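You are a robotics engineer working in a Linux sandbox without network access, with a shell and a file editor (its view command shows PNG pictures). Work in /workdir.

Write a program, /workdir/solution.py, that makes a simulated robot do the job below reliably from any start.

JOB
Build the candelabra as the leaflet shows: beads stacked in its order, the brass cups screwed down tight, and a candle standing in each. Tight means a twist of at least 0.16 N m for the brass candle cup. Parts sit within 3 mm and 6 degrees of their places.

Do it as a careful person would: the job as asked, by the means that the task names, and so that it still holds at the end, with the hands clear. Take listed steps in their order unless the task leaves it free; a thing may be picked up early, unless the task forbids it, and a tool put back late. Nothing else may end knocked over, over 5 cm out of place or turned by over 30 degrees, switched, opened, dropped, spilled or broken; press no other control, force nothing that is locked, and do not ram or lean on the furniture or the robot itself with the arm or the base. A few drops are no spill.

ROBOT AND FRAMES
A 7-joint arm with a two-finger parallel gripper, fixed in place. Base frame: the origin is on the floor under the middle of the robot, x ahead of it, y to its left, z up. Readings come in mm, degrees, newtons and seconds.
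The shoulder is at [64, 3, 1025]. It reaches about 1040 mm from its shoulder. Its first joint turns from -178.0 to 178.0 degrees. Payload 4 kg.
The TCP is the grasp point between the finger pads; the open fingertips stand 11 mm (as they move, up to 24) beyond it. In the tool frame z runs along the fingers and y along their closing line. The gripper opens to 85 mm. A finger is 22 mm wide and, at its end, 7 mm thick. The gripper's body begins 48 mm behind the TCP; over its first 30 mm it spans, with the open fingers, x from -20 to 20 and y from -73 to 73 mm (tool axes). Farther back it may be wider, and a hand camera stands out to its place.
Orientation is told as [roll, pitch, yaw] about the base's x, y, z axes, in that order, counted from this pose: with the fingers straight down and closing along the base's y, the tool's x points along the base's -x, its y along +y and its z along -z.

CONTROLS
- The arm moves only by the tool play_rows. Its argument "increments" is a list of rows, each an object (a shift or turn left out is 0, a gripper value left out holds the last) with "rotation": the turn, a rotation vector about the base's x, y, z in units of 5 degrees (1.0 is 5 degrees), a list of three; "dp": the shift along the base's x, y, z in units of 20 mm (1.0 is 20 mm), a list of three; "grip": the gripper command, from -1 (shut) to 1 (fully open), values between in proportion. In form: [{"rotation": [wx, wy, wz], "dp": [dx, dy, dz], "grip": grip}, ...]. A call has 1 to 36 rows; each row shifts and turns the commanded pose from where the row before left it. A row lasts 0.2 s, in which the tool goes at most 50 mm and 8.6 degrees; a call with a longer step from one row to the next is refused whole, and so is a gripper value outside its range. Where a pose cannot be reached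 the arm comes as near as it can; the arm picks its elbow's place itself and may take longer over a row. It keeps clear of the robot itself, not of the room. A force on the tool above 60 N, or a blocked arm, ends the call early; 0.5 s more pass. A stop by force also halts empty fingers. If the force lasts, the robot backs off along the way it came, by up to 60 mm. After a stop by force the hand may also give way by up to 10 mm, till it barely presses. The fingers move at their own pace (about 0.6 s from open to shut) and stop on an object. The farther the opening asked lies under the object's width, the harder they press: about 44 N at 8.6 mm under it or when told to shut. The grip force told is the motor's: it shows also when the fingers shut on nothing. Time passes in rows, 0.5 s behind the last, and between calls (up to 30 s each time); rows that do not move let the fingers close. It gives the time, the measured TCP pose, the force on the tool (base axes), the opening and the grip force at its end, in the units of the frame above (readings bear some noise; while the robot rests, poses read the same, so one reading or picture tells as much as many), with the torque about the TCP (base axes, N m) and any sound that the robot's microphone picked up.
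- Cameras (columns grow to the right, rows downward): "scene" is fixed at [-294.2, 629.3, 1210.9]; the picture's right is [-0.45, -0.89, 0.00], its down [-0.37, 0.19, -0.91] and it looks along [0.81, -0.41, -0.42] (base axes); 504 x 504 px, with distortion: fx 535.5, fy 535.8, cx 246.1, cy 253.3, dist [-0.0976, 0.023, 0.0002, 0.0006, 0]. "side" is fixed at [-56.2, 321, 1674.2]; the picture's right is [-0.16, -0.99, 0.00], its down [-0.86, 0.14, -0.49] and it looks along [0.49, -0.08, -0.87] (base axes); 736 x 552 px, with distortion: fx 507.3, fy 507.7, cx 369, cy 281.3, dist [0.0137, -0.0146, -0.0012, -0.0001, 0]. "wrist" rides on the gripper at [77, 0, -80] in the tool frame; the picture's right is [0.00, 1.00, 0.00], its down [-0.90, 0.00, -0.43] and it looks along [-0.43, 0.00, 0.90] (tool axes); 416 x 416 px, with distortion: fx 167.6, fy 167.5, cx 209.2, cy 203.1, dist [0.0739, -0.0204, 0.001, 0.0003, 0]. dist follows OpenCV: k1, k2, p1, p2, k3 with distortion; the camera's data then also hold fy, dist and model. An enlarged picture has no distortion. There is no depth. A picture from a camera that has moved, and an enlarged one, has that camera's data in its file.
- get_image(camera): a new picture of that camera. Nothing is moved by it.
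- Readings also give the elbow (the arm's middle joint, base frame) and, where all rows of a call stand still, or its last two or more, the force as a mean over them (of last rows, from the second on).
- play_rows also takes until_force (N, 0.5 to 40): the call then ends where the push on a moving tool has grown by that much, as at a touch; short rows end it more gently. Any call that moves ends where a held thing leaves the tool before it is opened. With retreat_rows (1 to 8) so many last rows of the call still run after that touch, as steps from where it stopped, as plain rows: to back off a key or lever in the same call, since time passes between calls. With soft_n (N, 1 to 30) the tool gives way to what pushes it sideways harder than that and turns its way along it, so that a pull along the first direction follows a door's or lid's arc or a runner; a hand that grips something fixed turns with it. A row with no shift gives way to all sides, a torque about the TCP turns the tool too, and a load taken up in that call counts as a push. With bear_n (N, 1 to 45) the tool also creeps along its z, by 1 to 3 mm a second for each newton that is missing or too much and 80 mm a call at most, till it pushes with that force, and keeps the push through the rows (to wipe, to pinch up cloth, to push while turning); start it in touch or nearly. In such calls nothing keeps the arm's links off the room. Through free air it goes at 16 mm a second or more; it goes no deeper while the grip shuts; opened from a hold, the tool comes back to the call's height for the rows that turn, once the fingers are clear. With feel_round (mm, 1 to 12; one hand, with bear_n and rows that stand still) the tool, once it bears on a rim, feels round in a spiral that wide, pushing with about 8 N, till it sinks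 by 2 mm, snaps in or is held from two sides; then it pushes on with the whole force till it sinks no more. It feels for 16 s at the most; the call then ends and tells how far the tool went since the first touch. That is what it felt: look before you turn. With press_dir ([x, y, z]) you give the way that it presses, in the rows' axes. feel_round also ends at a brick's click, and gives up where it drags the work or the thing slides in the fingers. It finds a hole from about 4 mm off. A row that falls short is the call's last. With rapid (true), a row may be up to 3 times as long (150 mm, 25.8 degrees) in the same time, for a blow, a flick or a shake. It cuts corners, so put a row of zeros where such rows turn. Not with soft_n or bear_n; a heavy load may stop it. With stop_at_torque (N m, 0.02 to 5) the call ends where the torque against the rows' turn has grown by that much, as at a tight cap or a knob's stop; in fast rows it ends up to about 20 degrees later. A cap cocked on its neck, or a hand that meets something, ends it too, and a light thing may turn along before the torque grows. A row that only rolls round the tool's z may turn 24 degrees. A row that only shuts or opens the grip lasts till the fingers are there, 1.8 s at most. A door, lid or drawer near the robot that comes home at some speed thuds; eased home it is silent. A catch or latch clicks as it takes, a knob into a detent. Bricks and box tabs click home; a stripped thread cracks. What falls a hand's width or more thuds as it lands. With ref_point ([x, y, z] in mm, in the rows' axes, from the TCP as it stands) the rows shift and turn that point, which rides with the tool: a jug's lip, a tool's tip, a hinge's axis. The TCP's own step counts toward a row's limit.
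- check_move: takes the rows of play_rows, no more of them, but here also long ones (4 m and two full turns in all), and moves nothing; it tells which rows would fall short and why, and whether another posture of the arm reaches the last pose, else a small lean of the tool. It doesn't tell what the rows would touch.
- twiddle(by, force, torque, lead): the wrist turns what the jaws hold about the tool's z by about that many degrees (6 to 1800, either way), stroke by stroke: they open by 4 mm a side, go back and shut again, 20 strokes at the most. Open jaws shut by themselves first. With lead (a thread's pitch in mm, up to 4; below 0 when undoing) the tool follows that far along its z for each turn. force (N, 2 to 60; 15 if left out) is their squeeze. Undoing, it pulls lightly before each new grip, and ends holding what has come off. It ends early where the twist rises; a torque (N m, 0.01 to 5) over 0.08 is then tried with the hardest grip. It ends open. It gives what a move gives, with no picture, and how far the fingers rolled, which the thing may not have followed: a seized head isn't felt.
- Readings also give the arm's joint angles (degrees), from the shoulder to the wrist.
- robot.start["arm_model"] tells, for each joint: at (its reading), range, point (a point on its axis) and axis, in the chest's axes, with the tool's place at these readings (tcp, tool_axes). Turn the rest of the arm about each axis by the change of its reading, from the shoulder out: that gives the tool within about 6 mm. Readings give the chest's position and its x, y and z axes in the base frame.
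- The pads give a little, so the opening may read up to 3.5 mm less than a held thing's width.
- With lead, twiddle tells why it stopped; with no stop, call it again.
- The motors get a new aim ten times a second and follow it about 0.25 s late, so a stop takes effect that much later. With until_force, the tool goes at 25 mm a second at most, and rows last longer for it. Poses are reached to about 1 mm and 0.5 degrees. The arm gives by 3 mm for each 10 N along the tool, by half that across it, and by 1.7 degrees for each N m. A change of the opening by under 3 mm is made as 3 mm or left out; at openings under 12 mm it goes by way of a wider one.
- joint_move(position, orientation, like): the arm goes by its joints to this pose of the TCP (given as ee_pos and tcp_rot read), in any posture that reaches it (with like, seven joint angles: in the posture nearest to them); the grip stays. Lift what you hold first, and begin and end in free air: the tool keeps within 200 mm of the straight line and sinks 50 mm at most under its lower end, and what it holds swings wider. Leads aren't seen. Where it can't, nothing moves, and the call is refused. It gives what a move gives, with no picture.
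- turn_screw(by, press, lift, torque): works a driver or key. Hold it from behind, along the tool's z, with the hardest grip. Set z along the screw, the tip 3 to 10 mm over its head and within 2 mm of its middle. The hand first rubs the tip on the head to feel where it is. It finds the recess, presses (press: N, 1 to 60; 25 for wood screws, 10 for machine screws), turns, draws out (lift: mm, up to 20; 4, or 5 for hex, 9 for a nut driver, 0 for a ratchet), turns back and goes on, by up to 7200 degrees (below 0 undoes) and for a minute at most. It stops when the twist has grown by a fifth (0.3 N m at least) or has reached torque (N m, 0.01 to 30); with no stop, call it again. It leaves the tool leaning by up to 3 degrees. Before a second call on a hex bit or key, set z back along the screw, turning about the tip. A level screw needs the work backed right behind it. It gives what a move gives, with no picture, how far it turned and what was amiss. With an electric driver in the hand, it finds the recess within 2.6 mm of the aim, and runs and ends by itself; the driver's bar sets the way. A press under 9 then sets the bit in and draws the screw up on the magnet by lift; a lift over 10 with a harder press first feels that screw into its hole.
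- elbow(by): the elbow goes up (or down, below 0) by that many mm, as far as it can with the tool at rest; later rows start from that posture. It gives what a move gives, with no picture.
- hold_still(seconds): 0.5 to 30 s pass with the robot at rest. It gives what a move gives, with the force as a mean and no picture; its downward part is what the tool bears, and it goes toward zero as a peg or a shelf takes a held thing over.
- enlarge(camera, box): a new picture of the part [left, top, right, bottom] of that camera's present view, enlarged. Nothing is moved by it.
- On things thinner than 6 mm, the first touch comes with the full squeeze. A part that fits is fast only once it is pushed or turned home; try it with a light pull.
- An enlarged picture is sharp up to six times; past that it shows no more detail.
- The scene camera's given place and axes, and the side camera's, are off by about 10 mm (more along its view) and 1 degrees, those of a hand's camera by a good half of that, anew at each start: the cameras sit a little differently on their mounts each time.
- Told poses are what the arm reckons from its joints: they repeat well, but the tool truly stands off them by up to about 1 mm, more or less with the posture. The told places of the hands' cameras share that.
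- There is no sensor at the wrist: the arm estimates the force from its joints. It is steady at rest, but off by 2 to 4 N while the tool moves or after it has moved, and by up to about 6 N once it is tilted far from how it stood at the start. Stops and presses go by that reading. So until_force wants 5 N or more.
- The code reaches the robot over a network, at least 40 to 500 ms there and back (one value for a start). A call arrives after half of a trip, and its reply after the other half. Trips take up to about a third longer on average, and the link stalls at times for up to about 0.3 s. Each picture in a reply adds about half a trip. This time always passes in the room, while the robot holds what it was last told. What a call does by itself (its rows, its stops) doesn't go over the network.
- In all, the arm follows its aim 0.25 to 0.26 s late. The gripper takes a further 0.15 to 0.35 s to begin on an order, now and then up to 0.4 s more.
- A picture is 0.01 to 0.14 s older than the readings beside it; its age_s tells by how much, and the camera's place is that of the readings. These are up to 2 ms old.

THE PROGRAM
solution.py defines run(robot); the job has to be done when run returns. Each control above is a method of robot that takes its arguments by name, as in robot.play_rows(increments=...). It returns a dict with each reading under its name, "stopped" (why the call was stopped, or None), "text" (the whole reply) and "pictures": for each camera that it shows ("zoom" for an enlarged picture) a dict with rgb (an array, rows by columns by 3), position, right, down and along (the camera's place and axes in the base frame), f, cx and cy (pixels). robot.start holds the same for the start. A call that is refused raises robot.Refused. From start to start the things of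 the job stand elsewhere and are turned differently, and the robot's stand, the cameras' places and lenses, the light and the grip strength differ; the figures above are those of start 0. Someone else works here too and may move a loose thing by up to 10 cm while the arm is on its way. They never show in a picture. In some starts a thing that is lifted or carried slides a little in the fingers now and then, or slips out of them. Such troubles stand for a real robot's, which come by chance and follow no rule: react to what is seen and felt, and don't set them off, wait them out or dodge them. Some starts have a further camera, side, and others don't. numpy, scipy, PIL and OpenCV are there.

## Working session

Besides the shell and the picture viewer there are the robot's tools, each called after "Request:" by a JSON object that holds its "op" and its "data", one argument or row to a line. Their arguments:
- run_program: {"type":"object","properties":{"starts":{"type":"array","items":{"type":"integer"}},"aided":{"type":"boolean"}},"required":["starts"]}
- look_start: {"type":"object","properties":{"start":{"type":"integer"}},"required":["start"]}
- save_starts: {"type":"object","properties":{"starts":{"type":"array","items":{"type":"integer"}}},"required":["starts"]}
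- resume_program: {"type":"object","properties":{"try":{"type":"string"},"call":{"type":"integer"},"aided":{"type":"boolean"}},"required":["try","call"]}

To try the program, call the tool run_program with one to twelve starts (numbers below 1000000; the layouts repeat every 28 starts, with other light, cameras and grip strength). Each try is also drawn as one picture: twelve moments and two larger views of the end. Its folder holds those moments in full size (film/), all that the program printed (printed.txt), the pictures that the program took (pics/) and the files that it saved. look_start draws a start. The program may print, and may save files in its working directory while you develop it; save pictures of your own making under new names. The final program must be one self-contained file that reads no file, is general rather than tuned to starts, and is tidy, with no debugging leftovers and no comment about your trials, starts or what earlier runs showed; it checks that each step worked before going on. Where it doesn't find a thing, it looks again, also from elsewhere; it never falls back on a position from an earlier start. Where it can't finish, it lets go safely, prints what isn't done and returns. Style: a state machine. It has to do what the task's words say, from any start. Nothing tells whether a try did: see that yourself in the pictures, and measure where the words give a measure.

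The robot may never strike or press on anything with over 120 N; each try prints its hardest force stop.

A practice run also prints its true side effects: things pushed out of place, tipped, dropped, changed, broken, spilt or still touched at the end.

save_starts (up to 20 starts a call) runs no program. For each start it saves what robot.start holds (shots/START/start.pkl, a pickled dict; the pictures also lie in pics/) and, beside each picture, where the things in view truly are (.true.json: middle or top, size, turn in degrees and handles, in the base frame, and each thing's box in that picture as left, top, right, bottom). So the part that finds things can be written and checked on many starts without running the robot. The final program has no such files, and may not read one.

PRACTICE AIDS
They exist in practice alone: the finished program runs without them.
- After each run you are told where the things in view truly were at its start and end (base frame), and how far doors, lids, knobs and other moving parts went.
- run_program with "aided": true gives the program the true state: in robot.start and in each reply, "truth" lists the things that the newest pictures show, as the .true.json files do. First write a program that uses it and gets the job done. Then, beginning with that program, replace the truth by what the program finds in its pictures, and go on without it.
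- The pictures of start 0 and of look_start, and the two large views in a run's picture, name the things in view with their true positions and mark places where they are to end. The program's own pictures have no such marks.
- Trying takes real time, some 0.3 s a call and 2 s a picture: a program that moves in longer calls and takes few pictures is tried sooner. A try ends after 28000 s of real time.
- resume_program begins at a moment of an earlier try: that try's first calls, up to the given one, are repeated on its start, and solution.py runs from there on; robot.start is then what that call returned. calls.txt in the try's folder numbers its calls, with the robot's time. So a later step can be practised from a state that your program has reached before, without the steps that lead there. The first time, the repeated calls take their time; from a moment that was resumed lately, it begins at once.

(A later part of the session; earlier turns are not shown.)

View /workdir/tmp/a.png

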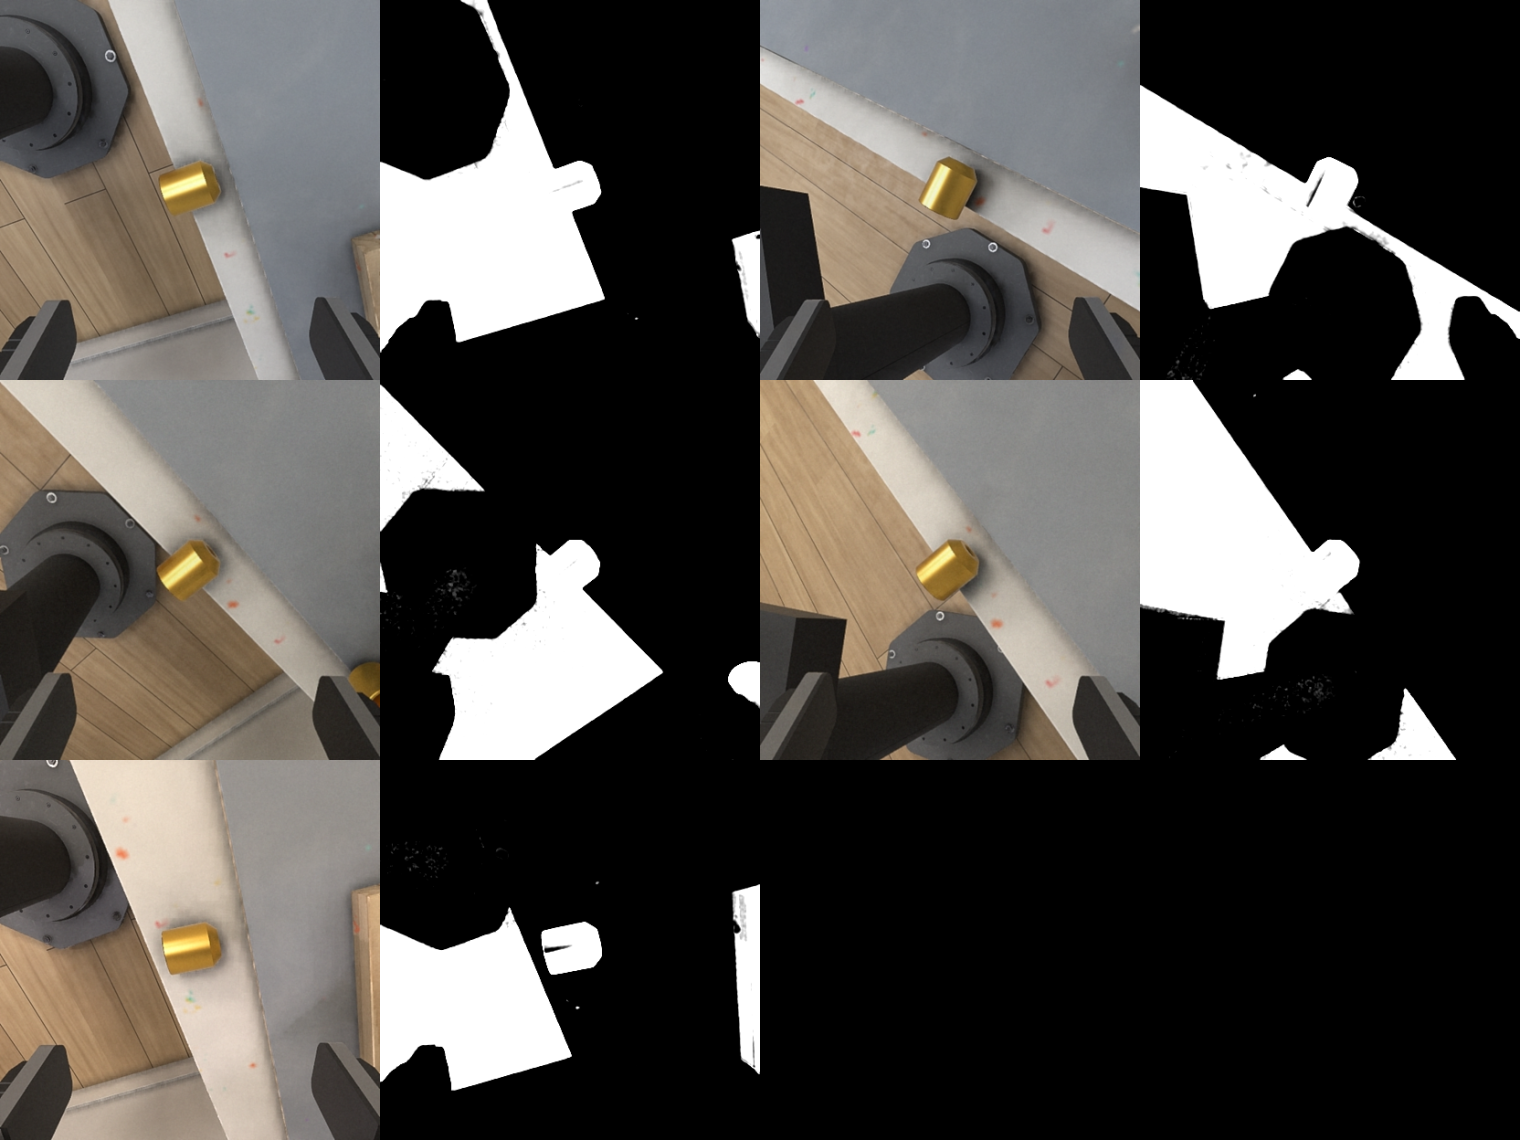

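```bash
cd /workdir; ls; wc -l src/*.py; cat mk.sh; cat dev/hook.py
```

```text
__pycache__
dev
mk.sh
pics
runs
shots
solution.py
src
start0
tmp
  126 src/a_geometry.py
   89 src/b_kit.py
   87 src/c_camera.py
  151 src/d_fit.py
  237 src/e_arm.py
  124 src/f_charts.py
  106 src/g_world.py
  130 src/h_base.py
  212 src/i_find.py
  230 src/j_plan.py
  528 src/k_job.py
 2020 total
#!/bin/bash
# mk.sh dev|final
cd /workdir
if [ "$1" = final ]; then cat src/*.py | grep -v '^ *note(' > solution.py; else cat src/*.py dev/hook.py > solution.py; fi
python -m py_compile solution.py && wc -l solution.py

# ======================= dev hook (appended to dev builds only)
import pickle, time, io, os, json, traceback, builtins
np.set_printoptions(precision=2,suppress=True,linewidth=200)
_G=globals()
class _P(pickle.Pickler):
    def persistent_id(s,o):
        if isinstance(o,_Spy): return ('robot',)
        if isinstance(o,(type,Solid)):
            for k,v in _G.items():
                if v is o and (not isinstance(o,type) or o.__module__==Pose.__module__): return ('g',k)
        if isinstance(o,View):
            if not hasattr(o,'_id'): return None
            return ('view',o._id,o.pose.p,o.pose.R,o.balance)
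class _U(pickle.Unpickler):
    robot=None; folder=None
    def persistent_load(s,i):
        if i[0]=='robot': return s.robot
        if i[0]=='g': return _G[i[1]]
        v=_loadview(i[1]); v.pose=Pose(i[2],i[3]); v.balance=i[4]; return v
def _loadview(path):
    u=_U(open(path,'rb')); v=u.load(); v.rgb=cv2.imdecode(v.rgb,1); v._id=path; return v
def _dump(o,path):
    with open(path,'wb') as f: _P(f).dump(o)
class _Spy:
    def __init__(s,robot): s._r=robot; s.start=robot.start; s.Refused=robot.Refused; s.n=0; s.last=robot.start; s.log=open('log.txt','w'); s.t=0; s.truth={}
    def __getattr__(s,n):
        f=getattr(s._r,n)
        def g(**k):
            try: r=f(**k)
            except s.Refused as e:
                s.log.write(f'REFUSED {n} {e}\n'); raise
            s.n+=1; s.last=r; s.t=r.get('t',s.t)
            if 'ee_pos' in r:
                extra={a:b for a,b in r.items() if a not in ('text','pictures','truth','chest position','chest axes','elbow','joint angles',"joints allow a turn about the tool's z of",'ee_pos','tcp_rot','ft_force','moment','grip_width','gripper_force','t') and b is not None}
                extra={a[:30]:(b[:70] if isinstance(b,str) else b) for a,b in extra.items() if not a.startswith('stopped in')}
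                s.log.write(f"#{s.n} {n} {len(k.get('increments',''))} t={r['t']} p={r['ee_pos']} r={r['tcp_rot']} F={r['ft_force']} M={r['moment']} w={r['grip_width']} g={r['gripper_force']} q={np.round(r['joint angles']).astype(int).tolist()} {extra or ''} { {a:b for a,b in k.items() if a!='increments'} or ''}\n"); s.log.flush()
            return r
        return g
def _hook(robot,resume=None):
    spy=_Spy(robot); os.makedirs('v',exist_ok=True); os.makedirs('s',exist_ok=True)
    pic=Arm.picture; tag=['']
    def picture(self,*a,**k):
        v=pic(self,*a,**k); v.tag=tag[0]; v.truth=spy.last.get('truth'); rgb=v.rgb; v.rgb=cv2.imencode('.png',rgb,[16,1])[1]
        path=os.path.abspath(f'v/{spy.n:04d}.pkl'); _dump(v,path); v.rgb=rgb; v._id=path; spy.log.write(f'#{spy.n} picture {tag[0]}\n'); return v
    Arm.picture=picture
    if resume:
        u=_U(open(resume,'rb')); u.robot=spy; job,name,spy.n=u.load(); job.arm.robot=spy
        for k,v in RESUME_ATTRS.items():
            if not hasattr(job,k): setattr(job,k,v)
    else: job,name=Job(spy),None
    states=[n for n,f in vars(Job).items() if callable(f) and n in STATES]
    for n in states:
        def wrap_(n=n,f=getattr(Job,n)):
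            def g(self):
                tag[0]=f'{n} {self.step.name if self.step else ""}'; _dump((self,n,spy.n),f's/{spy.n:04d}_{n}.pkl')
                spy.log.write(f'--- {n} {self.step} (call {spy.n}, t {spy.t})\n'); c=time.process_time()
                try: return f(self)
                except (Trouble,spy.Refused) as e: spy.log.write(f'!!! {e}\n'); print(f'[{spy.n}]',end=' '); raise
                finally: spy.log.write(f'    cpu {time.process_time()-c:.1f}\n')
            g.__name__=n; setattr(Job,n,g)
        wrap_()
    _G['note']=lambda *a:(spy.log.write('  . '+' '.join(str(np.round(x,2)) if isinstance(x,(float,np.floating,np.ndarray)) else str(x) for x in a)+'\n'),spy.log.flush())
    if resume:
        first=[getattr(job,name)]; survey=Job.survey
        def g(self): return first.pop() if first else survey(self)
        g.__name__='survey'; Job.survey=g
    if os.path.exists('/workdir/dev/extra.py'): exec(open('/workdir/dev/extra.py').read(),_G,dict(job=job,spy=spy))
    job.run(); print('t',spy.t,'calls',spy.n,'cpu %.0f'%time.process_time())
STATES='survey calibrate choose look search pick carry set_aside thread stand screw set_down let_go check recover inspect leave mount regrip put_down nudge unscrew'.split()
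RESUME_ATTRS={'rolled':0.0}
def note(*a): pass
def _gap(f,start):
    u=_U(open(f,'rb')); job=u.load()[0]
    if 'ee_pos' in start: return norm(job.arm.tool.p-start['ee_pos'])
    return norm((job.arm.tool@CAMERA).p-list(start['pictures'].values())[0]['position'])
def run(robot):
    resume=None
    if robot.start.get('t',0)>0.3 or 'wrist' not in robot.start.get('pictures',{}): resume=min(open('/workdir/dev/resume.txt').read().split(),key=lambda f:_gap(f,robot.start))
    _hook(robot,resume)
```

```bash
cd /workdir; cat src/a_*.py src/b_*.py src/c_*.py
```

```text
"""Build the bead candelabra: thread the beads, screw on the cups, stand the candles in them.

Everything is measured with the wrist camera, which the program calibrates on the patterned
base. Lengths are in mm and angles in radians unless a name says otherwise.
"""
import functools
import itertools
from dataclasses import dataclass

import cv2
import numpy as np
from scipy.optimize import least_squares
from scipy.spatial.transform import Rotation

# ----------------------------------------------------------------------------- geometry

X_AXIS, Y_AXIS, UP = np.eye(3)
DEG = np.pi / 180


def norm(v):
    return np.linalg.norm(v, axis=-1)


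def unit(v):
    v = np.asarray(v, float)
    return v / np.maximum(norm(v), 1e-12)[..., None]


def wrap(angle, period=2 * np.pi):
    return (angle + period / 2) % period - period / 2


def heading(angle):
    return np.array([np.cos(angle), np.sin(angle), 0.0])


def azimuth(v):
    return np.arctan2(v[1], v[0])


def angle_between(a, b):
    return np.arccos(np.clip(unit(a) @ unit(b), -1, 1))


def turn(vector):
    """The rotation matrix of a rotation vector."""
    return cv2.Rodrigues(np.asarray(vector, float))[0]


def turn_vector(R):
    return Rotation.from_matrix(R).as_rotvec()


def swing(a, b):
    """The shortest rotation that takes direction a to direction b."""
    axis = np.cross(a, b)
    if norm(axis) < 1e-9:
        axis = np.cross(a, X_AXIS if abs(a[0]) < 0.9 else Y_AXIS)
    return turn(unit(axis) * angle_between(a, b))


class Pose:
    """A rigid placement: position p and rotation R."""

    def __init__(self, p=(0, 0, 0), R=None):
        self.p = np.array(p, float)
        self.R = np.eye(3) if R is None else R

    @property
    def axis(self):
        return self.R[:, 2]

    def __matmul__(self, other):
        return Pose(self.p + self.R @ other.p, self.R @ other.R)

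    def inverse(self):
        return Pose(-self.R.T @ self.p, self.R.T)

    def apply(self, points):
        return np.asarray(points, float) @ self.R.T + self.p

    def local(self, points):
        return (np.asarray(points, float) - self.p) @ self.R

    def shifted(self, shift):
        return Pose(self.p + shift, self.R)

    def nudged(self, step):
        """Shifted by step[:3] and turned about its own position by step[3:]."""
        return Pose(self.p + step[:3], turn(step[3:]) @ self.R)

    def spun(self, about, angle):
        """Turned round the z axis of another pose."""
        return about @ Pose(R=turn(UP * angle)) @ about.inverse() @ self

    def offset_from(self, other):
        return np.r_[self.p - other.p, turn_vector(self.R @ other.R.T)]


def crossing(a, a_rays, b, b_rays):
    """Where rays from a come nearest to their partners from b, and how near."""
    across = np.cross(a_rays, b_rays)
    run = np.einsum("ij,ij->i", np.cross(b - a, b_rays), across) / np.einsum("ij,ij->i", across, across)
    return a + a_rays * run[:, None], abs(unit(across) @ (b - a))


def ring(radius, z, count, phase=0.0):
    a = phase + np.arange(count) * 2 * np.pi / count
    return np.c_[radius * np.cos(a), radius * np.sin(a), np.full(count, float(z))]


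def grid(*axes):
    return np.stack(np.meshgrid(*axes, indexing="ij"), -1).reshape(-1, len(axes))


def spaced(low, high, step):
    return np.linspace(low, high, max(2, int(np.ceil(abs(high - low) / step)) + 1))


BOX_CORNERS = grid(*[[False, True]] * 3)


def ramp(x, low, high):
    return np.clip((x - low) / (high - low), 0, 1)


# ----------------------------------------------------------------------------- the kit

class Solid:
    """A rigid thing made of convex pieces, each given by its corners."""

    sides, holes = 0, ()

    def __init__(self, *pieces):
        self.pieces, self.corners = pieces, np.concatenate(pieces)
        self.size = norm(self.corners).max()


class Shape(Solid):
    """A convex part, given by its outline (radius, z) about its bore; sides > 0 makes a prism.

    holes are (radius, z, facing, dark) circles, seen from the end that they face.
    grip_band is the stretch of z where the jaws can take it; flips tells whether its ends are alike.
    rests are the tilts of its bore, in degrees, at which it can lie on a table.
    """

    def __init__(self, outline, grip_band, sides=0, holes=(), flips=True, rests=(0, 90)):
        self.outline = np.array(outline, float)
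        self.grip_band, self.sides, self.holes, self.flips, self.rests = grip_band, sides, holes, flips, rests
        self.bottom, self.top = self.outline[0, 1], self.outline[-1, 1]
        self.width = 2 * self.outline[:, 0].max()
        count, phase = (sides, np.pi / sides) if sides else (40, 0.0)
        self.radius = self.width / 2 / np.cos(phase)
        self.rings = [ring(r / np.cos(phase), z, count, phase) for r, z in self.outline]
        super().__init__(np.concatenate(self.rings))
        self.skin = self.surface(4.0)

    def surface(self, step):
        """Points spread over the surface, as a round body."""
        points = []
        outline = np.r_[[[0, self.bottom]], self.outline * [2 * self.radius / self.width, 1], [[0, self.top]]]
        for a, b in zip(outline, outline[1:]):
            for t in spaced(0, 1, step / norm(b - a))[1:]:
                r, z = a + (b - a) * t
                points.append(ring(r, z, max(1, int(2 * np.pi * r / step))))
        return np.concatenate(points)


def bead_shape(outline, grip_band, sides=0, **more):
    depth = outline[-1][1] - 1.6
    return Shape(outline, grip_band, sides, [(4.6, depth, 1, True), (4.6, -depth, -1, True)], **more)


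CONE = bead_shape([(21.2, -12), (22, -11), (22, -3.8), (11, 12)], (-11, -4), flips=False, rests=(0, 90, 125, 180))
BALL = bead_shape([(np.sqrt(17.5 ** 2 - z * z), z) for z in np.linspace(-14, 14, 11)], (-3, 3))
DISC = bead_shape([(21.5, -8), (23, -3.5), (23, 3.5), (21.5, 8)], (-4, 4))
CUBE = bead_shape([(14, -13), (15, -12), (15, 12), (14, 13)], (-12, 12), 4)
HEXAGON = bead_shape([(18, -10), (19, -9), (19, 9), (18, 10)], (-9, 9), 6)
CUP = Shape([(9, -17), (14.45, -11.5), (14.45, 16.4), (13.8, 17)], (-6, 16),
            holes=[(11.4, 16, 1, False), (11.4, -3.3, 1, False), (4, -17, -1, True)], flips=False, rests=(0, 90, 180))
CANDLE = Shape([(10, -52), (11, -50.5), (11, 42), (8.6, 47), (3.3, 51.5)], (8, 42), flips=False)
CANDLE.skin = np.r_[CANDLE.skin, [[0, 0, 57], [0, 0, 62]]]     # the wick
CUP_DEPTH, THREAD_PITCH = 20.3, 1.25

BEADS = {"cone": CONE, "ball": BALL, "disc": DISC, "cube": CUBE, "hexagon": HEXAGON}

# Each rod's place along the base and its height.
RODS = {"short": (-100.0, 75.0), "medium": (100.0, 93.0), "tall": (0.0, 125.0)}

ROD_SET = Solid(*[np.r_[ring(4, 0, 16), ring(4, height - 1, 16), ring(3.2, height, 16)] + place * X_AXIS
                  for place, height in RODS.values()])

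# The leaflet's steps 2 to 6.
THREADING = [
    ("short", "teal", "cone"), ("tall", "purple", "hexagon"), ("medium", "red", "cone"),
    ("short", "yellow", "ball"), ("tall", "pink", "ball"), ("medium", "yellow", "cube"),
    ("short", "red", "disc"), ("tall", "green", "cube"), ("medium", "blue", "disc"),
    ("tall", "orange", "disc"), ("medium", "white", "hexagon"),
    ("tall", "blue", "ball"),
]

BASE_SIZE, BASE_HEIGHT = (310.0, 80.0), 32.0
MAT_SIZE, MAT_THICKNESS = (800.0, 340.0), 10.0
RACK_SIZE, RACK_HEIGHT, RACK_DEPTH, RACK_PITCH = (162.0, 42.0), 20.0, 16.0, 55.0
LEAFLET_SIZE, LEAFLET_LEAN = (470.0, 330.0), 60 * DEG
TABLE_REACH = 575.0     # the hand keeps within this of the mat's middle, along the mat

# Hue in degrees, its tolerance, the least and the most saturation; white has no hue.
COLOURS = {
    "red": (358, 9, 0.42, 1), "orange": (22, 9, 0.45, 1), "brass": (39, 13, 0.36, 1), "yellow": (49, 9, 0.40, 1),
    "green": (128, 22, 0.25, 1), "teal": (178, 17, 0.28, 1), "blue": (222, 14, 0.36, 1),
    "purple": (270, 17, 0.25, 1), "pink": (335, 13, 0.20, 1),
    "wax": (46, 15, 0.095, 0.195), "wood": (38, 14, 0.10, 0.36), "white": None,
}

# ----------------------------------------------------------------------------- pictures

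class View:
    """One picture with the camera's pose; mount is the correction of that pose."""

    def __init__(self, picture, mount=None, balance=(1, 1, 1)):
        self.rgb = picture["rgb"]
        axes = np.array([picture["right"], picture["down"], picture["along"]], float).T
        self.told = Pose(picture["position"], Rotation.from_matrix(axes).as_matrix())
        self.pose = self.told @ mount if mount else self.told
        self.K = np.array([[picture["f"], 0, picture["cx"]],
                           [0, picture.get("fy", picture["f"]), picture["cy"]], [0, 0, 1.0]])
        self.enlarged = "dist" not in picture
        if not self.enlarged:
            maps = cv2.initUndistortRectifyMap(self.K, np.asarray(picture["dist"], float), None, self.K,
                                               self.rgb.shape[1::-1], cv2.CV_32FC1)
            self.rgb = cv2.remap(self.rgb, *maps, cv2.INTER_CUBIC, borderMode=cv2.BORDER_REPLICATE)
        self.focal, self.centre = np.diag(self.K)[:2], self.K[:2, 2]
        self.balance = np.float32(balance)
        self.tool = self.opening = self.subject = None
        self._layers = {}

    def project(self, points):
        local = self.pose.local(points)
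        return local[..., :2] / np.maximum(local[..., 2:], 1e-3) * self.focal + self.centre

    def scale_at(self, point):
        """Pixels per mm at this point."""
        return self.focal[0] / max(self.pose.local(point)[2], 1.0)

    def rays(self, pixels):
        flat = (np.asarray(pixels, float) - self.centre) / self.focal
        return unit(np.concatenate([flat, np.ones_like(flat[..., :1])], -1) @ self.pose.R.T)

    def on_plane(self, pixels, point, normal=UP):
        rays = self.rays(pixels)
        return self.pose.p + rays * ((point - self.pose.p) @ normal / (rays @ normal))[..., None]

    def inside(self, pixels, margin=2):
        height, width = self.rgb.shape[:2]
        u, v = pixels[..., 0], pixels[..., 1]
        return (u > margin) & (u < width - 1 - margin) & (v > margin) & (v < height - 1 - margin)

    def sees(self, pixels):
        """Which of these pixels (rows by columns by 2) lie in the picture and beside the hand."""
        return self.inside(pixels, 8) & (sample(self.hand_mask(), pixels) == 0)

    def hand_mask(self):
        """The pixels that the robot's own hand covers."""
        if "hand" not in self._layers:
            mask = np.zeros(self.rgb.shape[:2], np.uint8)
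            for low, high in zip(*hand_boxes(self.opening)[:, :-3]):
                corners = self.tool.apply(box_corners(low - 1.5, high + 1.5))
                pixels = np.clip(self.project(corners), -8000, 8000).astype(np.int32)
                cv2.fillConvexPoly(mask, cv2.convexHull(pixels), 1)
            self._layers["hand"] = mask
        return self._layers["hand"]

    def smooth(self):
        """The white-balanced, lightly smoothed picture, from 0 to about 1."""
        if "smooth" not in self._layers:
            image = self.rgb.astype(np.float32) * (self.balance / 255)
            self._layers["smooth"] = cv2.GaussianBlur(image, (0, 0), 0.8)
        return self._layers["smooth"]

    def likeness(self, colour):
        """How well each pixel matches the named colour, from 0 to 1."""
        if colour not in self._layers:
            hue, saturation, value = cv2.split(cv2.cvtColor(self.smooth(), cv2.COLOR_RGB2HSV))
            if COLOURS[colour] is None:
                match = ramp(saturation, 0.20, 0.12) * ramp(value, 0.35, 0.55)
            else:
                middle, spread, least, most = COLOURS[colour]
                match = (ramp(abs(wrap(hue - middle, 360)), 1.5 * spread, spread) * ramp(value, 0.08, 0.16)
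                         * ramp(saturation, 0.7 * least, least) * ramp(saturation, 1.2 * most, most))
            self._layers[colour] = match.astype(np.float32)
        return self._layers[colour]

    def sample(self, image, points):
        """The image's values where these world points (rows by columns by 3) are seen."""
        return sample(image, self.project(points))


def sample(image, pixels):
    return cv2.remap(image, pixels.astype(np.float32), None, cv2.INTER_LINEAR)
```

```bash
cd /workdir; cat src/d_*.py src/e_*.py
```

```text
# ----------------------------------------------------------------------------- fitting shapes to edges

OUTLINE, BORE, CREASE = range(3)


@dataclass
class Fit:
    pose: Pose
    score: float      # evidence for this pose, to compare it with others
    support: float    # the share of the visible outline that lies on an edge of the right colour


def silhouette(corners, view, step):
    """Evenly spread points on the outline of a convex piece, and the outline's direction at each."""
    hull = corners[cv2.convexHull(view.project(corners).astype(np.float32), returnPoints=False)[:, 0]]
    hull = np.r_[hull, hull[:1]]
    run = np.r_[0, np.cumsum(norm(np.diff(view.project(hull), axis=0)))]
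    count = int(np.clip(run[-1] / view.scale_at(corners.mean(0)) / step, 12, 200))
    at = (np.arange(count) + 0.5) * run[-1] / count
    i = np.searchsorted(run, at) - 1
    along = hull[i + 1] - hull[i]
    return hull[i] + along * ((at - run[i]) / (run[i + 1] - run[i]))[:, None], along


def model_edges(shape, pose, view, step, creases):
    """Points on the edges that the view should show: 3D points, outward pixel normals, kinds."""
    parts = [silhouette(pose.apply(piece), view, step) + (OUTLINE,) for piece in shape.pieces]
    eye = pose.local(view.pose.p)
    for radius, z, facing, dark in shape.holes:
        sight = unit(eye - z * UP)
        if sight[2] * facing > 0.35:
            points = ring(radius, z, int(np.clip(2 * np.pi * radius / step * 1.5, 10, 60)))
            if dark and sight[2] * facing < 0.7:
                points = points[points[:, :2] @ sight[:2] < 0.4 * radius]
            if not dark:
                mouth = points + (eye - points) * (shape.top - z) / (eye[2] - z)
                points = points[norm(mouth[:, :2]) < radius + 1 - 2 * (z < 0)]
            along = np.cross(UP, points) * -np.sign(sight[2])
            parts.append((pose.apply(points), along @ pose.R.T, BORE if dark else CREASE))
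    if creases:
        parts += [(pose.apply(p), a @ pose.R.T, CREASE) for p, a in prism_creases(shape, eye, step)]
    points = np.concatenate([p[0] for p in parts])
    tangents = unit(view.project(points + 0.01 * unit(np.concatenate([p[1] for p in parts]))) - view.project(points))
    kinds = np.concatenate([np.full(len(p[0]), p[2]) for p in parts])
    return points, tangents[:, ::-1] * [1, -1], kinds


def prism_creases(shape, eye, step):
    """The edges between those faces of a prism that both look toward the eye."""
    lower, upper = (shape.rings[0] + shape.rings[1]) / 2, (shape.rings[-1] + shape.rings[-2]) / 2
    normals = ring(1, 0, shape.sides)
    seen = np.einsum("ij,ij->i", normals, unit(eye - normals * shape.width / 2)) > 0.12
    rim = upper if eye[2] > 0 else lower
    lines = [(rim[k - 1], rim[k]) for k in range(shape.sides) if seen[k] and abs(eye[2]) > shape.top + 10]
    lines += [(lower[k - 1], upper[k - 1]) for k in range(shape.sides) if seen[k] and seen[k - 1]]
    for a, b in lines:
        t = spaced(0.12, 0.88, step / norm(b - a))[:, None]
        yield a + (b - a) * t, np.tile(b - a, (len(t), 1))


def edge_responses(view, colour, pixels, normals, kinds, offsets):
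    """How much each place along each normal looks like the edge that is sought there."""
    spots = pixels[:, None] + normals[:, None] * np.r_[offsets[0] + np.arange(-4, 0) * (offsets[1] - offsets[0]),
                                                        offsets,
                                                        offsets[-1] + np.arange(1, 5) * (offsets[1] - offsets[0])
                                                        ][None, :, None]
    rgb, like = sample(view.smooth(), spots), sample(view.likeness(colour), spots)
    grey = rgb.mean(-1)
    contrast = norm(rgb[:, 5:-3] - rgb[:, 3:-5]) / (grey[:, 5:-3] + grey[:, 3:-5] + 0.3)

    def sides(x):
        return (x[:, :-8] + x[:, 1:-7] + x[:, 2:-6]) / 3, (x[:, 8:] + x[:, 7:-1] + x[:, 6:-2]) / 3

    (like_in, like_out), (grey_in, grey_out) = sides(like), sides(grey)
    pale = colour in ("white", "wax")
    outline = like_in * (1 - like_out * (0.35 if pale else 0.9))
    bore = ramp(grey_in / (grey_out + 0.02), 0.92, 0.6) * (0.3 + 0.7 * like_out)
    gate = np.choose(kinds[:, None], [outline, bore, 0.7 * np.minimum(like_in, like_out)])
    return gate * contrast / (contrast + (0.03 if pale else 0.08)), contrast


def edge_terms(shape, colour, pose, view, reach, hidden):
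    """Per edge point: its miss in mm, its weight, its derivative by the pose, and how well it sits."""
    step = 2.0 if reach < 2 else 4.0
    points, normals, kinds = model_edges(shape, pose, view, step, colour == "white" and shape.sides)
    pixels = view.project(points)
    keep = view.inside(pixels, 5)
    if hidden:
        keep &= ~hidden(view, points)
    if keep.sum() < 4:
        return None
    points, normals, kinds, pixels = points[keep], normals[keep], kinds[keep], pixels[keep]
    scale = view.scale_at(pose.p)
    pitch = max(1.0, reach * scale / 14)
    half = int(np.ceil(reach * scale / pitch)) + 1
    offsets = np.arange(-half, half + 1) * pitch
    response, contrast = edge_responses(view, colour, pixels, normals, kinds, offsets)
    peaks = (contrast[:, 1:-1] >= contrast[:, :-2]) & (contrast[:, 1:-1] >= contrast[:, 2:])
    response = response[:, 1:-1] * peaks
    best = np.argmax(response * np.exp(-0.5 * (offsets[1:-1] / (reach * scale)) ** 2), 1)
    rows = np.arange(len(best))
    a, b, c = (contrast[rows, best + k] for k in range(3))
    miss = (offsets[best + 1] + pitch * np.clip(0.5 * (c - a) / (2 * b - a - c + 1e-9), -0.5, 0.5)) / scale
    strength = response[rows, best]
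    local = view.pose.local(points)
    slope = np.c_[normals, -np.einsum("ij,ij->i", normals, local[:, :2] / local[:, 2:])] @ view.pose.R.T
    slope *= (view.focal[0] / scale / local[:, 2])[:, None]
    jacobian = np.c_[slope, np.cross(points - pose.p, slope)]
    tolerance = max(0.3 * reach, 0.6 / scale)
    weight = step * strength / (1 + (miss / tolerance) ** 2)
    sits = strength * np.exp(-0.5 * (miss / (1.5 * tolerance)) ** 2)
    return miss, weight, jacobian, sits, kinds, step


def refine(shape, colour, pose, views, reaches, prior=None, hidden=None):
    """Slide the shape onto the pictures' edges, searching as far as each reach in turn.

    prior is (pose, 6 x 6 stiffness); hidden(view, points) tells which points can't be seen.
    """
    damping = np.diag([0.3] * 3 + [0.6 * shape.size ** 2] * 3)
    score = support = 0.0
    for reach in reaches:
        terms = [t for t in (edge_terms(shape, colour, pose, v, reach, hidden) for v in views) if t]
        if not terms:
            return Fit(pose, -np.inf, 0.0)
        miss, weight, jacobian, sits, kinds = (np.concatenate(x) for x in list(zip(*terms))[:5])
        normal = jacobian.T @ (jacobian * weight[:, None]) + damping * min(1.0, reach / 3)
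        pull = jacobian.T @ (weight * miss)
        if prior:
            normal = normal + prior[1]
            pull = pull - prior[1] @ pose.offset_from(prior[0])
        pose = pose.nudged(np.linalg.solve(normal, pull))
        support = np.mean(ramp(sits[kinds == OUTLINE], 0.1, 0.4)) if (kinds == OUTLINE).any() else 0.0
        score = terms[0][5] * np.sum((sits - 0.2) * np.choose(kinds, [1.0, 1.5, 0.7])) / len(views)
    return Fit(pose, score, support)


def best_fit(shape, colour, guesses, views, prior, hidden=None, reach=6.0):
    """Refine all guesses roughly and the most promising ones finely; prior(guess) gives each one's prior."""
    rough = [(refine(shape, colour, guess, views, (reach, reach, 4, 3, 2, 2), prior(guess), hidden), guess)
             for guess in guesses]
    rough.sort(key=lambda pair: -pair[0].score)
    fine = [refine(shape, colour, fit.pose, views, (2, 1.5, 1.5, 1, 1, 0.8, 0.8), prior(guess), hidden)
            for fit, guess in rough[:4]]
    return max(fine, key=lambda fit: fit.score)


def stiffness(pose, shift, rise, tilt, spin):
    """A prior for refine(): how far the pose may shift, rise, tilt and spin, as standard deviations."""
    return pose, np.diag(1 / np.square([shift, shift, rise, tilt, tilt, spin]))

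# ----------------------------------------------------------------------------- the arm and its hand

TOOL_DOWN = np.diag([-1.0, 1.0, -1.0])
CAMERA_LEAN = 25.48 * DEG
CAMERA = Pose([76.95, 0, -79.6], np.array([[0, 1, 0], [-np.cos(CAMERA_LEAN), 0, -np.sin(CAMERA_LEAN)],
                                           [-np.sin(CAMERA_LEAN), 0, np.cos(CAMERA_LEAN)]]).T)
FULL_OPENING = 85.0
FELL_SHORT = "the move fell short"


def fingertip(opening):
    """How far the fingertips stand beyond the TCP."""
    return np.sqrt(57.5 ** 2 - (opening / 2 - 5.5) ** 2) - 33


@functools.lru_cache(256)
def hand_boxes(opening):
    """The low and the high corners of the hand's boxes in the tool frame.

    The first eight are the fingers, and the last three lie behind the camera.
    """
    inner, tip = opening / 2, fingertip(opening)
    finger = [((-11, inner, tip - 38), (11, inner + 7.5, tip)),
              ((-8, inner + 7, tip - 38), (8, inner + 14, tip - 6)),
              ((-14, inner - 1, tip - 55), (14, inner + 32, tip - 38)),
              ((-20, min(inner, 10), -102), (20, max(inner + 32, 56 + 0.2 * opening), tip - 55 - 0.12 * opening))]
    mirrored = [((a[0], -b[1], a[2]), (b[0], -a[1], b[2])) for a, b in finger]
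    body = [((-20, -40, -102), (20, 40, -48)),
            ((-55, -19, -126), (-28, 19, -79)),
            ((-42, -42, -320), (42, 42, -100)),
            ((62, -15, -120), (100, 15, -78)),
            ((30, -46, -170), (80, 46, -108))]
    return np.array(finger + mirrored + body, float).transpose(1, 0, 2)


def box_corners(low, high):
    return np.where(BOX_CORNERS[:, None], high, low).reshape(-1, 3)


def box_distance(points, low, high):
    """How near the points come to the boxes."""
    return norm(np.maximum(np.maximum(low - points[:, None], points[:, None] - high), 0)).min(initial=np.inf)


def tool_rotation(camera_side, lean=0.0):
    """The tool pointing down with its camera toward camera_side, then leaned so that the camera rises."""
    return turn(UP * (camera_side - np.pi)) @ TOOL_DOWN @ turn(Y_AXIS * lean)


def aimed(R, point, distance):
    """The tool pose with this rotation from which the camera sees point at that distance, clear of the fingers."""
    camera = Pose(R=R) @ CAMERA
    return Pose(point - distance * camera.R @ unit([0, -0.12, 1]) - camera.p, R)


class Trouble(Exception):
    """A step did not go as planned."""


class Arm:
    """Moves and readings, and a model of what the arm can reach with its elbow up."""

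    def __init__(self, robot):
        self.robot = robot
        start, model = robot.start, robot.start["arm_model"]
        points = np.array(model["point"])
        self.shoulder = np.array(start["chest position"]) + [points[0, 0], points[0, 1], points[1, 2]]
        self.upper, self.lower = norm(points[3] - points[1]), norm(points[5] - points[3])
        self.hand = norm(model["tcp"] - points[5])
        self.lens = start["pictures"]["wrist"]
        self.mount, self.balance = Pose(), np.ones(3)
        self.read(start)

    def read(self, reply):
        """Take over a reply's readings; aim is the commanded pose, tool the measured one."""
        turned = Rotation.from_euler("xyz", reply["tcp_rot"], degrees=True).as_matrix()
        self.aim = self.tool = Pose(reply["ee_pos"], turned @ TOOL_DOWN)
        self.joints = np.array(reply["joint angles"]) * DEG
        self.opening, self.squeeze = reply["grip_width"], reply["gripper_force"]
        self.moment = np.array(reply["moment"])
        return reply

    def posture(self, tool):
        """The joint angles for this pose, or None where the wrist is out of reach."""
        wrist = tool.p - self.hand * tool.axis - self.shoulder
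        span = norm(wrist)
        if not 270 < span < self.upper + self.lower - 8:
            return None
        elbow = np.arccos((span ** 2 - self.upper ** 2 - self.lower ** 2) / (2 * self.upper * self.lower))
        lift = np.arctan2(norm(wrist[:2]), wrist[2]) - np.arctan2(
            self.lower * np.sin(elbow), self.upper + self.lower * np.cos(elbow))
        M = (turn(UP * azimuth(wrist)) @ turn(Y_AXIS * (lift + elbow))).T @ tool.R
        return np.array([azimuth(wrist), lift, 0, elbow, -np.arctan2(M[1, 2], M[0, 2]),
                         np.arccos(np.clip(M[2, 2], -1, 1)), -np.arctan2(-M[2, 1], M[2, 0])])

    def reaches(self, tool, roll=142 * DEG):
        q = self.posture(tool)
        return (q is not None and q[1] > -12 * DEG and abs(q[4]) < 90 * DEG
                and 15 * DEG < q[5] < 110 * DEG and abs(q[6]) < roll)

    def within_reach(self, tool):
        """This pose, leaned toward or away from the robot as little as it takes; None if that is no help."""
        hinge = np.cross(unit((tool.p - self.shoulder) * [1, 1, 0]), UP)
        for degrees in sorted(range(-40, 41), key=abs):
            leaned = Pose(tool.p, turn(hinge * degrees * DEG) @ tool.R)
            if self.reaches(leaned, np.pi):
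                return leaned
        return None

    def coordinates(self, tool, roll=0.0):
        """Position, lean (two values) and a spin that doesn't wrap within the last joint's range."""
        lean = swing(-UP, tool.axis)
        facing = azimuth(tool.p - self.shoulder - self.hand * tool.axis) + roll
        return np.r_[tool.p, turn_vector(lean)[:2], facing + wrap(azimuth(lean.T @ tool.R[:, 0]) - facing)]

    def leg(self, a, b):
        """The poses from coordinates a to b, or None where one is out of reach."""
        count = int(max(norm(b[:3] - a[:3]) / 42, (norm(b[3:5] - a[3:5]) + abs(b[5] - a[5])) / (8 * DEG))) + 1
        poses = [self.within_reach(Pose(c[:3], turn([c[3], c[4], 0]) @ tool_rotation(c[5])))
                 for c in np.linspace(a, b, count + 1)[1:]]
        return poses if all(poses) else None

    def route(self, goal, room):
        """The lowest way to goal (up, across, down) on which room(pose), the clearance, is enough."""
        a, b = self.coordinates(self.aim, self.joints[6]), self.coordinates(goal)
        tight = min(room(self.aim), room(goal), 4.0) - 1.5
        wanted = 22.0 if norm(b[:3] - a[:3]) > 40 or norm(b[3:] - a[3:]) > 20 * DEG else tight
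        best, best_room = None, tight
        for height in min(a[2], b[2]) + np.arange(0, 400, 25):
            over_a, over_b = (np.r_[c[:2], max(c[2], height), c[3:]] for c in (a, b))
            rise = self.leg(a, over_a) if height > a[2] else []
            sink = self.leg(over_b, b) if height > b[2] else []
            across = self.leg(over_a, over_b)
            if None in (rise, across, sink):
                continue
            least = min(map(room, (rise or [self.aim])[-1:] + across))
            if least > best_room and all(room(pose) > tight for pose in rise + sink):
                best, best_room = rise + rise[-1:] + across + across[-1:] * bool(sink) + sink, least
                if least >= wanted:
                    break
        if best is None:
            raise Trouble("no free way")
        return best

    def play(self, poses, opening=None, step=45.0, **options):
        """Go through these poses, and set the jaws half way; returns why a stop ended the move early, or None."""
        path = [self.aim]
        for pose in poses:
            offset, start = pose.offset_from(path[-1]), path[-1]
            count = int(max(norm(offset[:3]) / step, norm(offset[3:]) / (8.3 * DEG))) + 1
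            path += [start.nudged(offset * (k + 1) / count) for k in range(count)]
        for first in range(1, len(path), 36):
            chunk = [self.aim] + path[first:first + 36]
            offsets = [b.offset_from(a) for a, b in zip(chunk, chunk[1:])]
            rows = [{"dp": (o[:3] / 20).tolist(), "rotation": (o[3:] / (5 * DEG)).tolist()} for o in offsets]
            if opening is not None:
                rows[len(rows) // 2]["grip"] = float(np.clip(2 * opening / FULL_OPENING - 1, -1, 1))
            reply = self.read(self.robot.play_rows(increments=rows, **options))
            if reply["stopped"]:
                return reply["stopped"]
            if any(key.startswith("out of reach") for key in reply):
                return FELL_SHORT
            miss = self.tool.offset_from(chunk[-1])
            self.aim = chunk[-1].nudged(0.25 * miss) if norm(miss[:3]) < 2.5 else chunk[-1]
        return None

    def follow(self, poses, opening=None, step=25.0):
        """A move through these poses that has to run to its end."""
        stop = self.play(poses, opening, step)
        if stop:
            raise Trouble(stop)

    def move(self, pose, opening=None, step=25.0):
        self.follow([pose], opening, step)

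    def settle(self, pose):
        """Move to pose, then make up for what the arm missed it by."""
        self.move(pose, step=12.0)
        miss = pose.offset_from(self.tool)
        if 0.3 < norm(miss[:3]) < 3:
            self.move(self.aim.nudged(miss))

    def touch(self, pose, force, step=4.0):
        """A straight move that ends at a touch; tells whether it did."""
        stop = self.play([pose], step=step, until_force=force)
        if stop and "force" not in stop:
            raise Trouble(stop)
        return stop is not None

    def travel(self, goal, room, opening=None):
        for _ in range(3):
            self.raise_elbow(35 * DEG)
            stop = self.play(self.route(goal, room), opening)
            if stop is None:
                return
            if stop != FELL_SHORT:
                break
            self.raise_elbow(0.0)
        raise Trouble(stop)

    def raise_elbow(self, slack):
        """Bring the elbow back on top once it has drifted aside by more than slack."""
        if abs(self.joints[2] * np.sin(self.joints[3])) > slack:
            self.read(self.robot.elbow(by=250))

    def jump(self, goal):
        """Go to goal by the joints, in the usual posture; tells whether that was possible."""
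        angles = Rotation.from_matrix(goal.R @ TOOL_DOWN).as_euler("xyz", degrees=True)
        try:
            self.read(self.robot.joint_move(position=goal.p.tolist(), orientation=angles.tolist(),
                                            like=(self.posture(goal) / DEG).tolist()))
        except self.robot.Refused:
            return False
        return norm(self.tool.p - goal.p) < 10

    def jaws(self, opening):
        self.play([self.aim], opening)

    def picture(self, point, radius=None):
        """A wrist picture of what is at point, enlarged to the radius round it if one is given."""
        if radius is None:
            picture = self.robot.get_image(camera="wrist")["pictures"]["wrist"]
        else:
            lens, side = self.lens, self.lens["rgb"].shape[0]
            local = (self.tool @ CAMERA @ self.mount).local(point)
            flat = local[:2] / local[2]
            k1, k2 = lens["dist"][:2]
            middle = [lens["cx"], lens["cy"]] + lens["f"] * flat * (1 + k1 * flat @ flat + k2 * (flat @ flat) ** 2)
            half = np.clip(lens["f"] * radius / local[2] * (1 + 0.5 * flat @ flat), side / 12, side / 2)
            middle = np.clip(middle, half, side - half)
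            box = np.round(np.r_[middle - half, middle + half]).astype(int).tolist()
            picture = self.robot.enlarge(camera="wrist", box=box)["pictures"]["zoom"]
        view = View(picture, self.mount, self.balance)
        view.tool, view.opening, view.subject = view.told @ CAMERA.inverse(), self.opening, point
        return view
```

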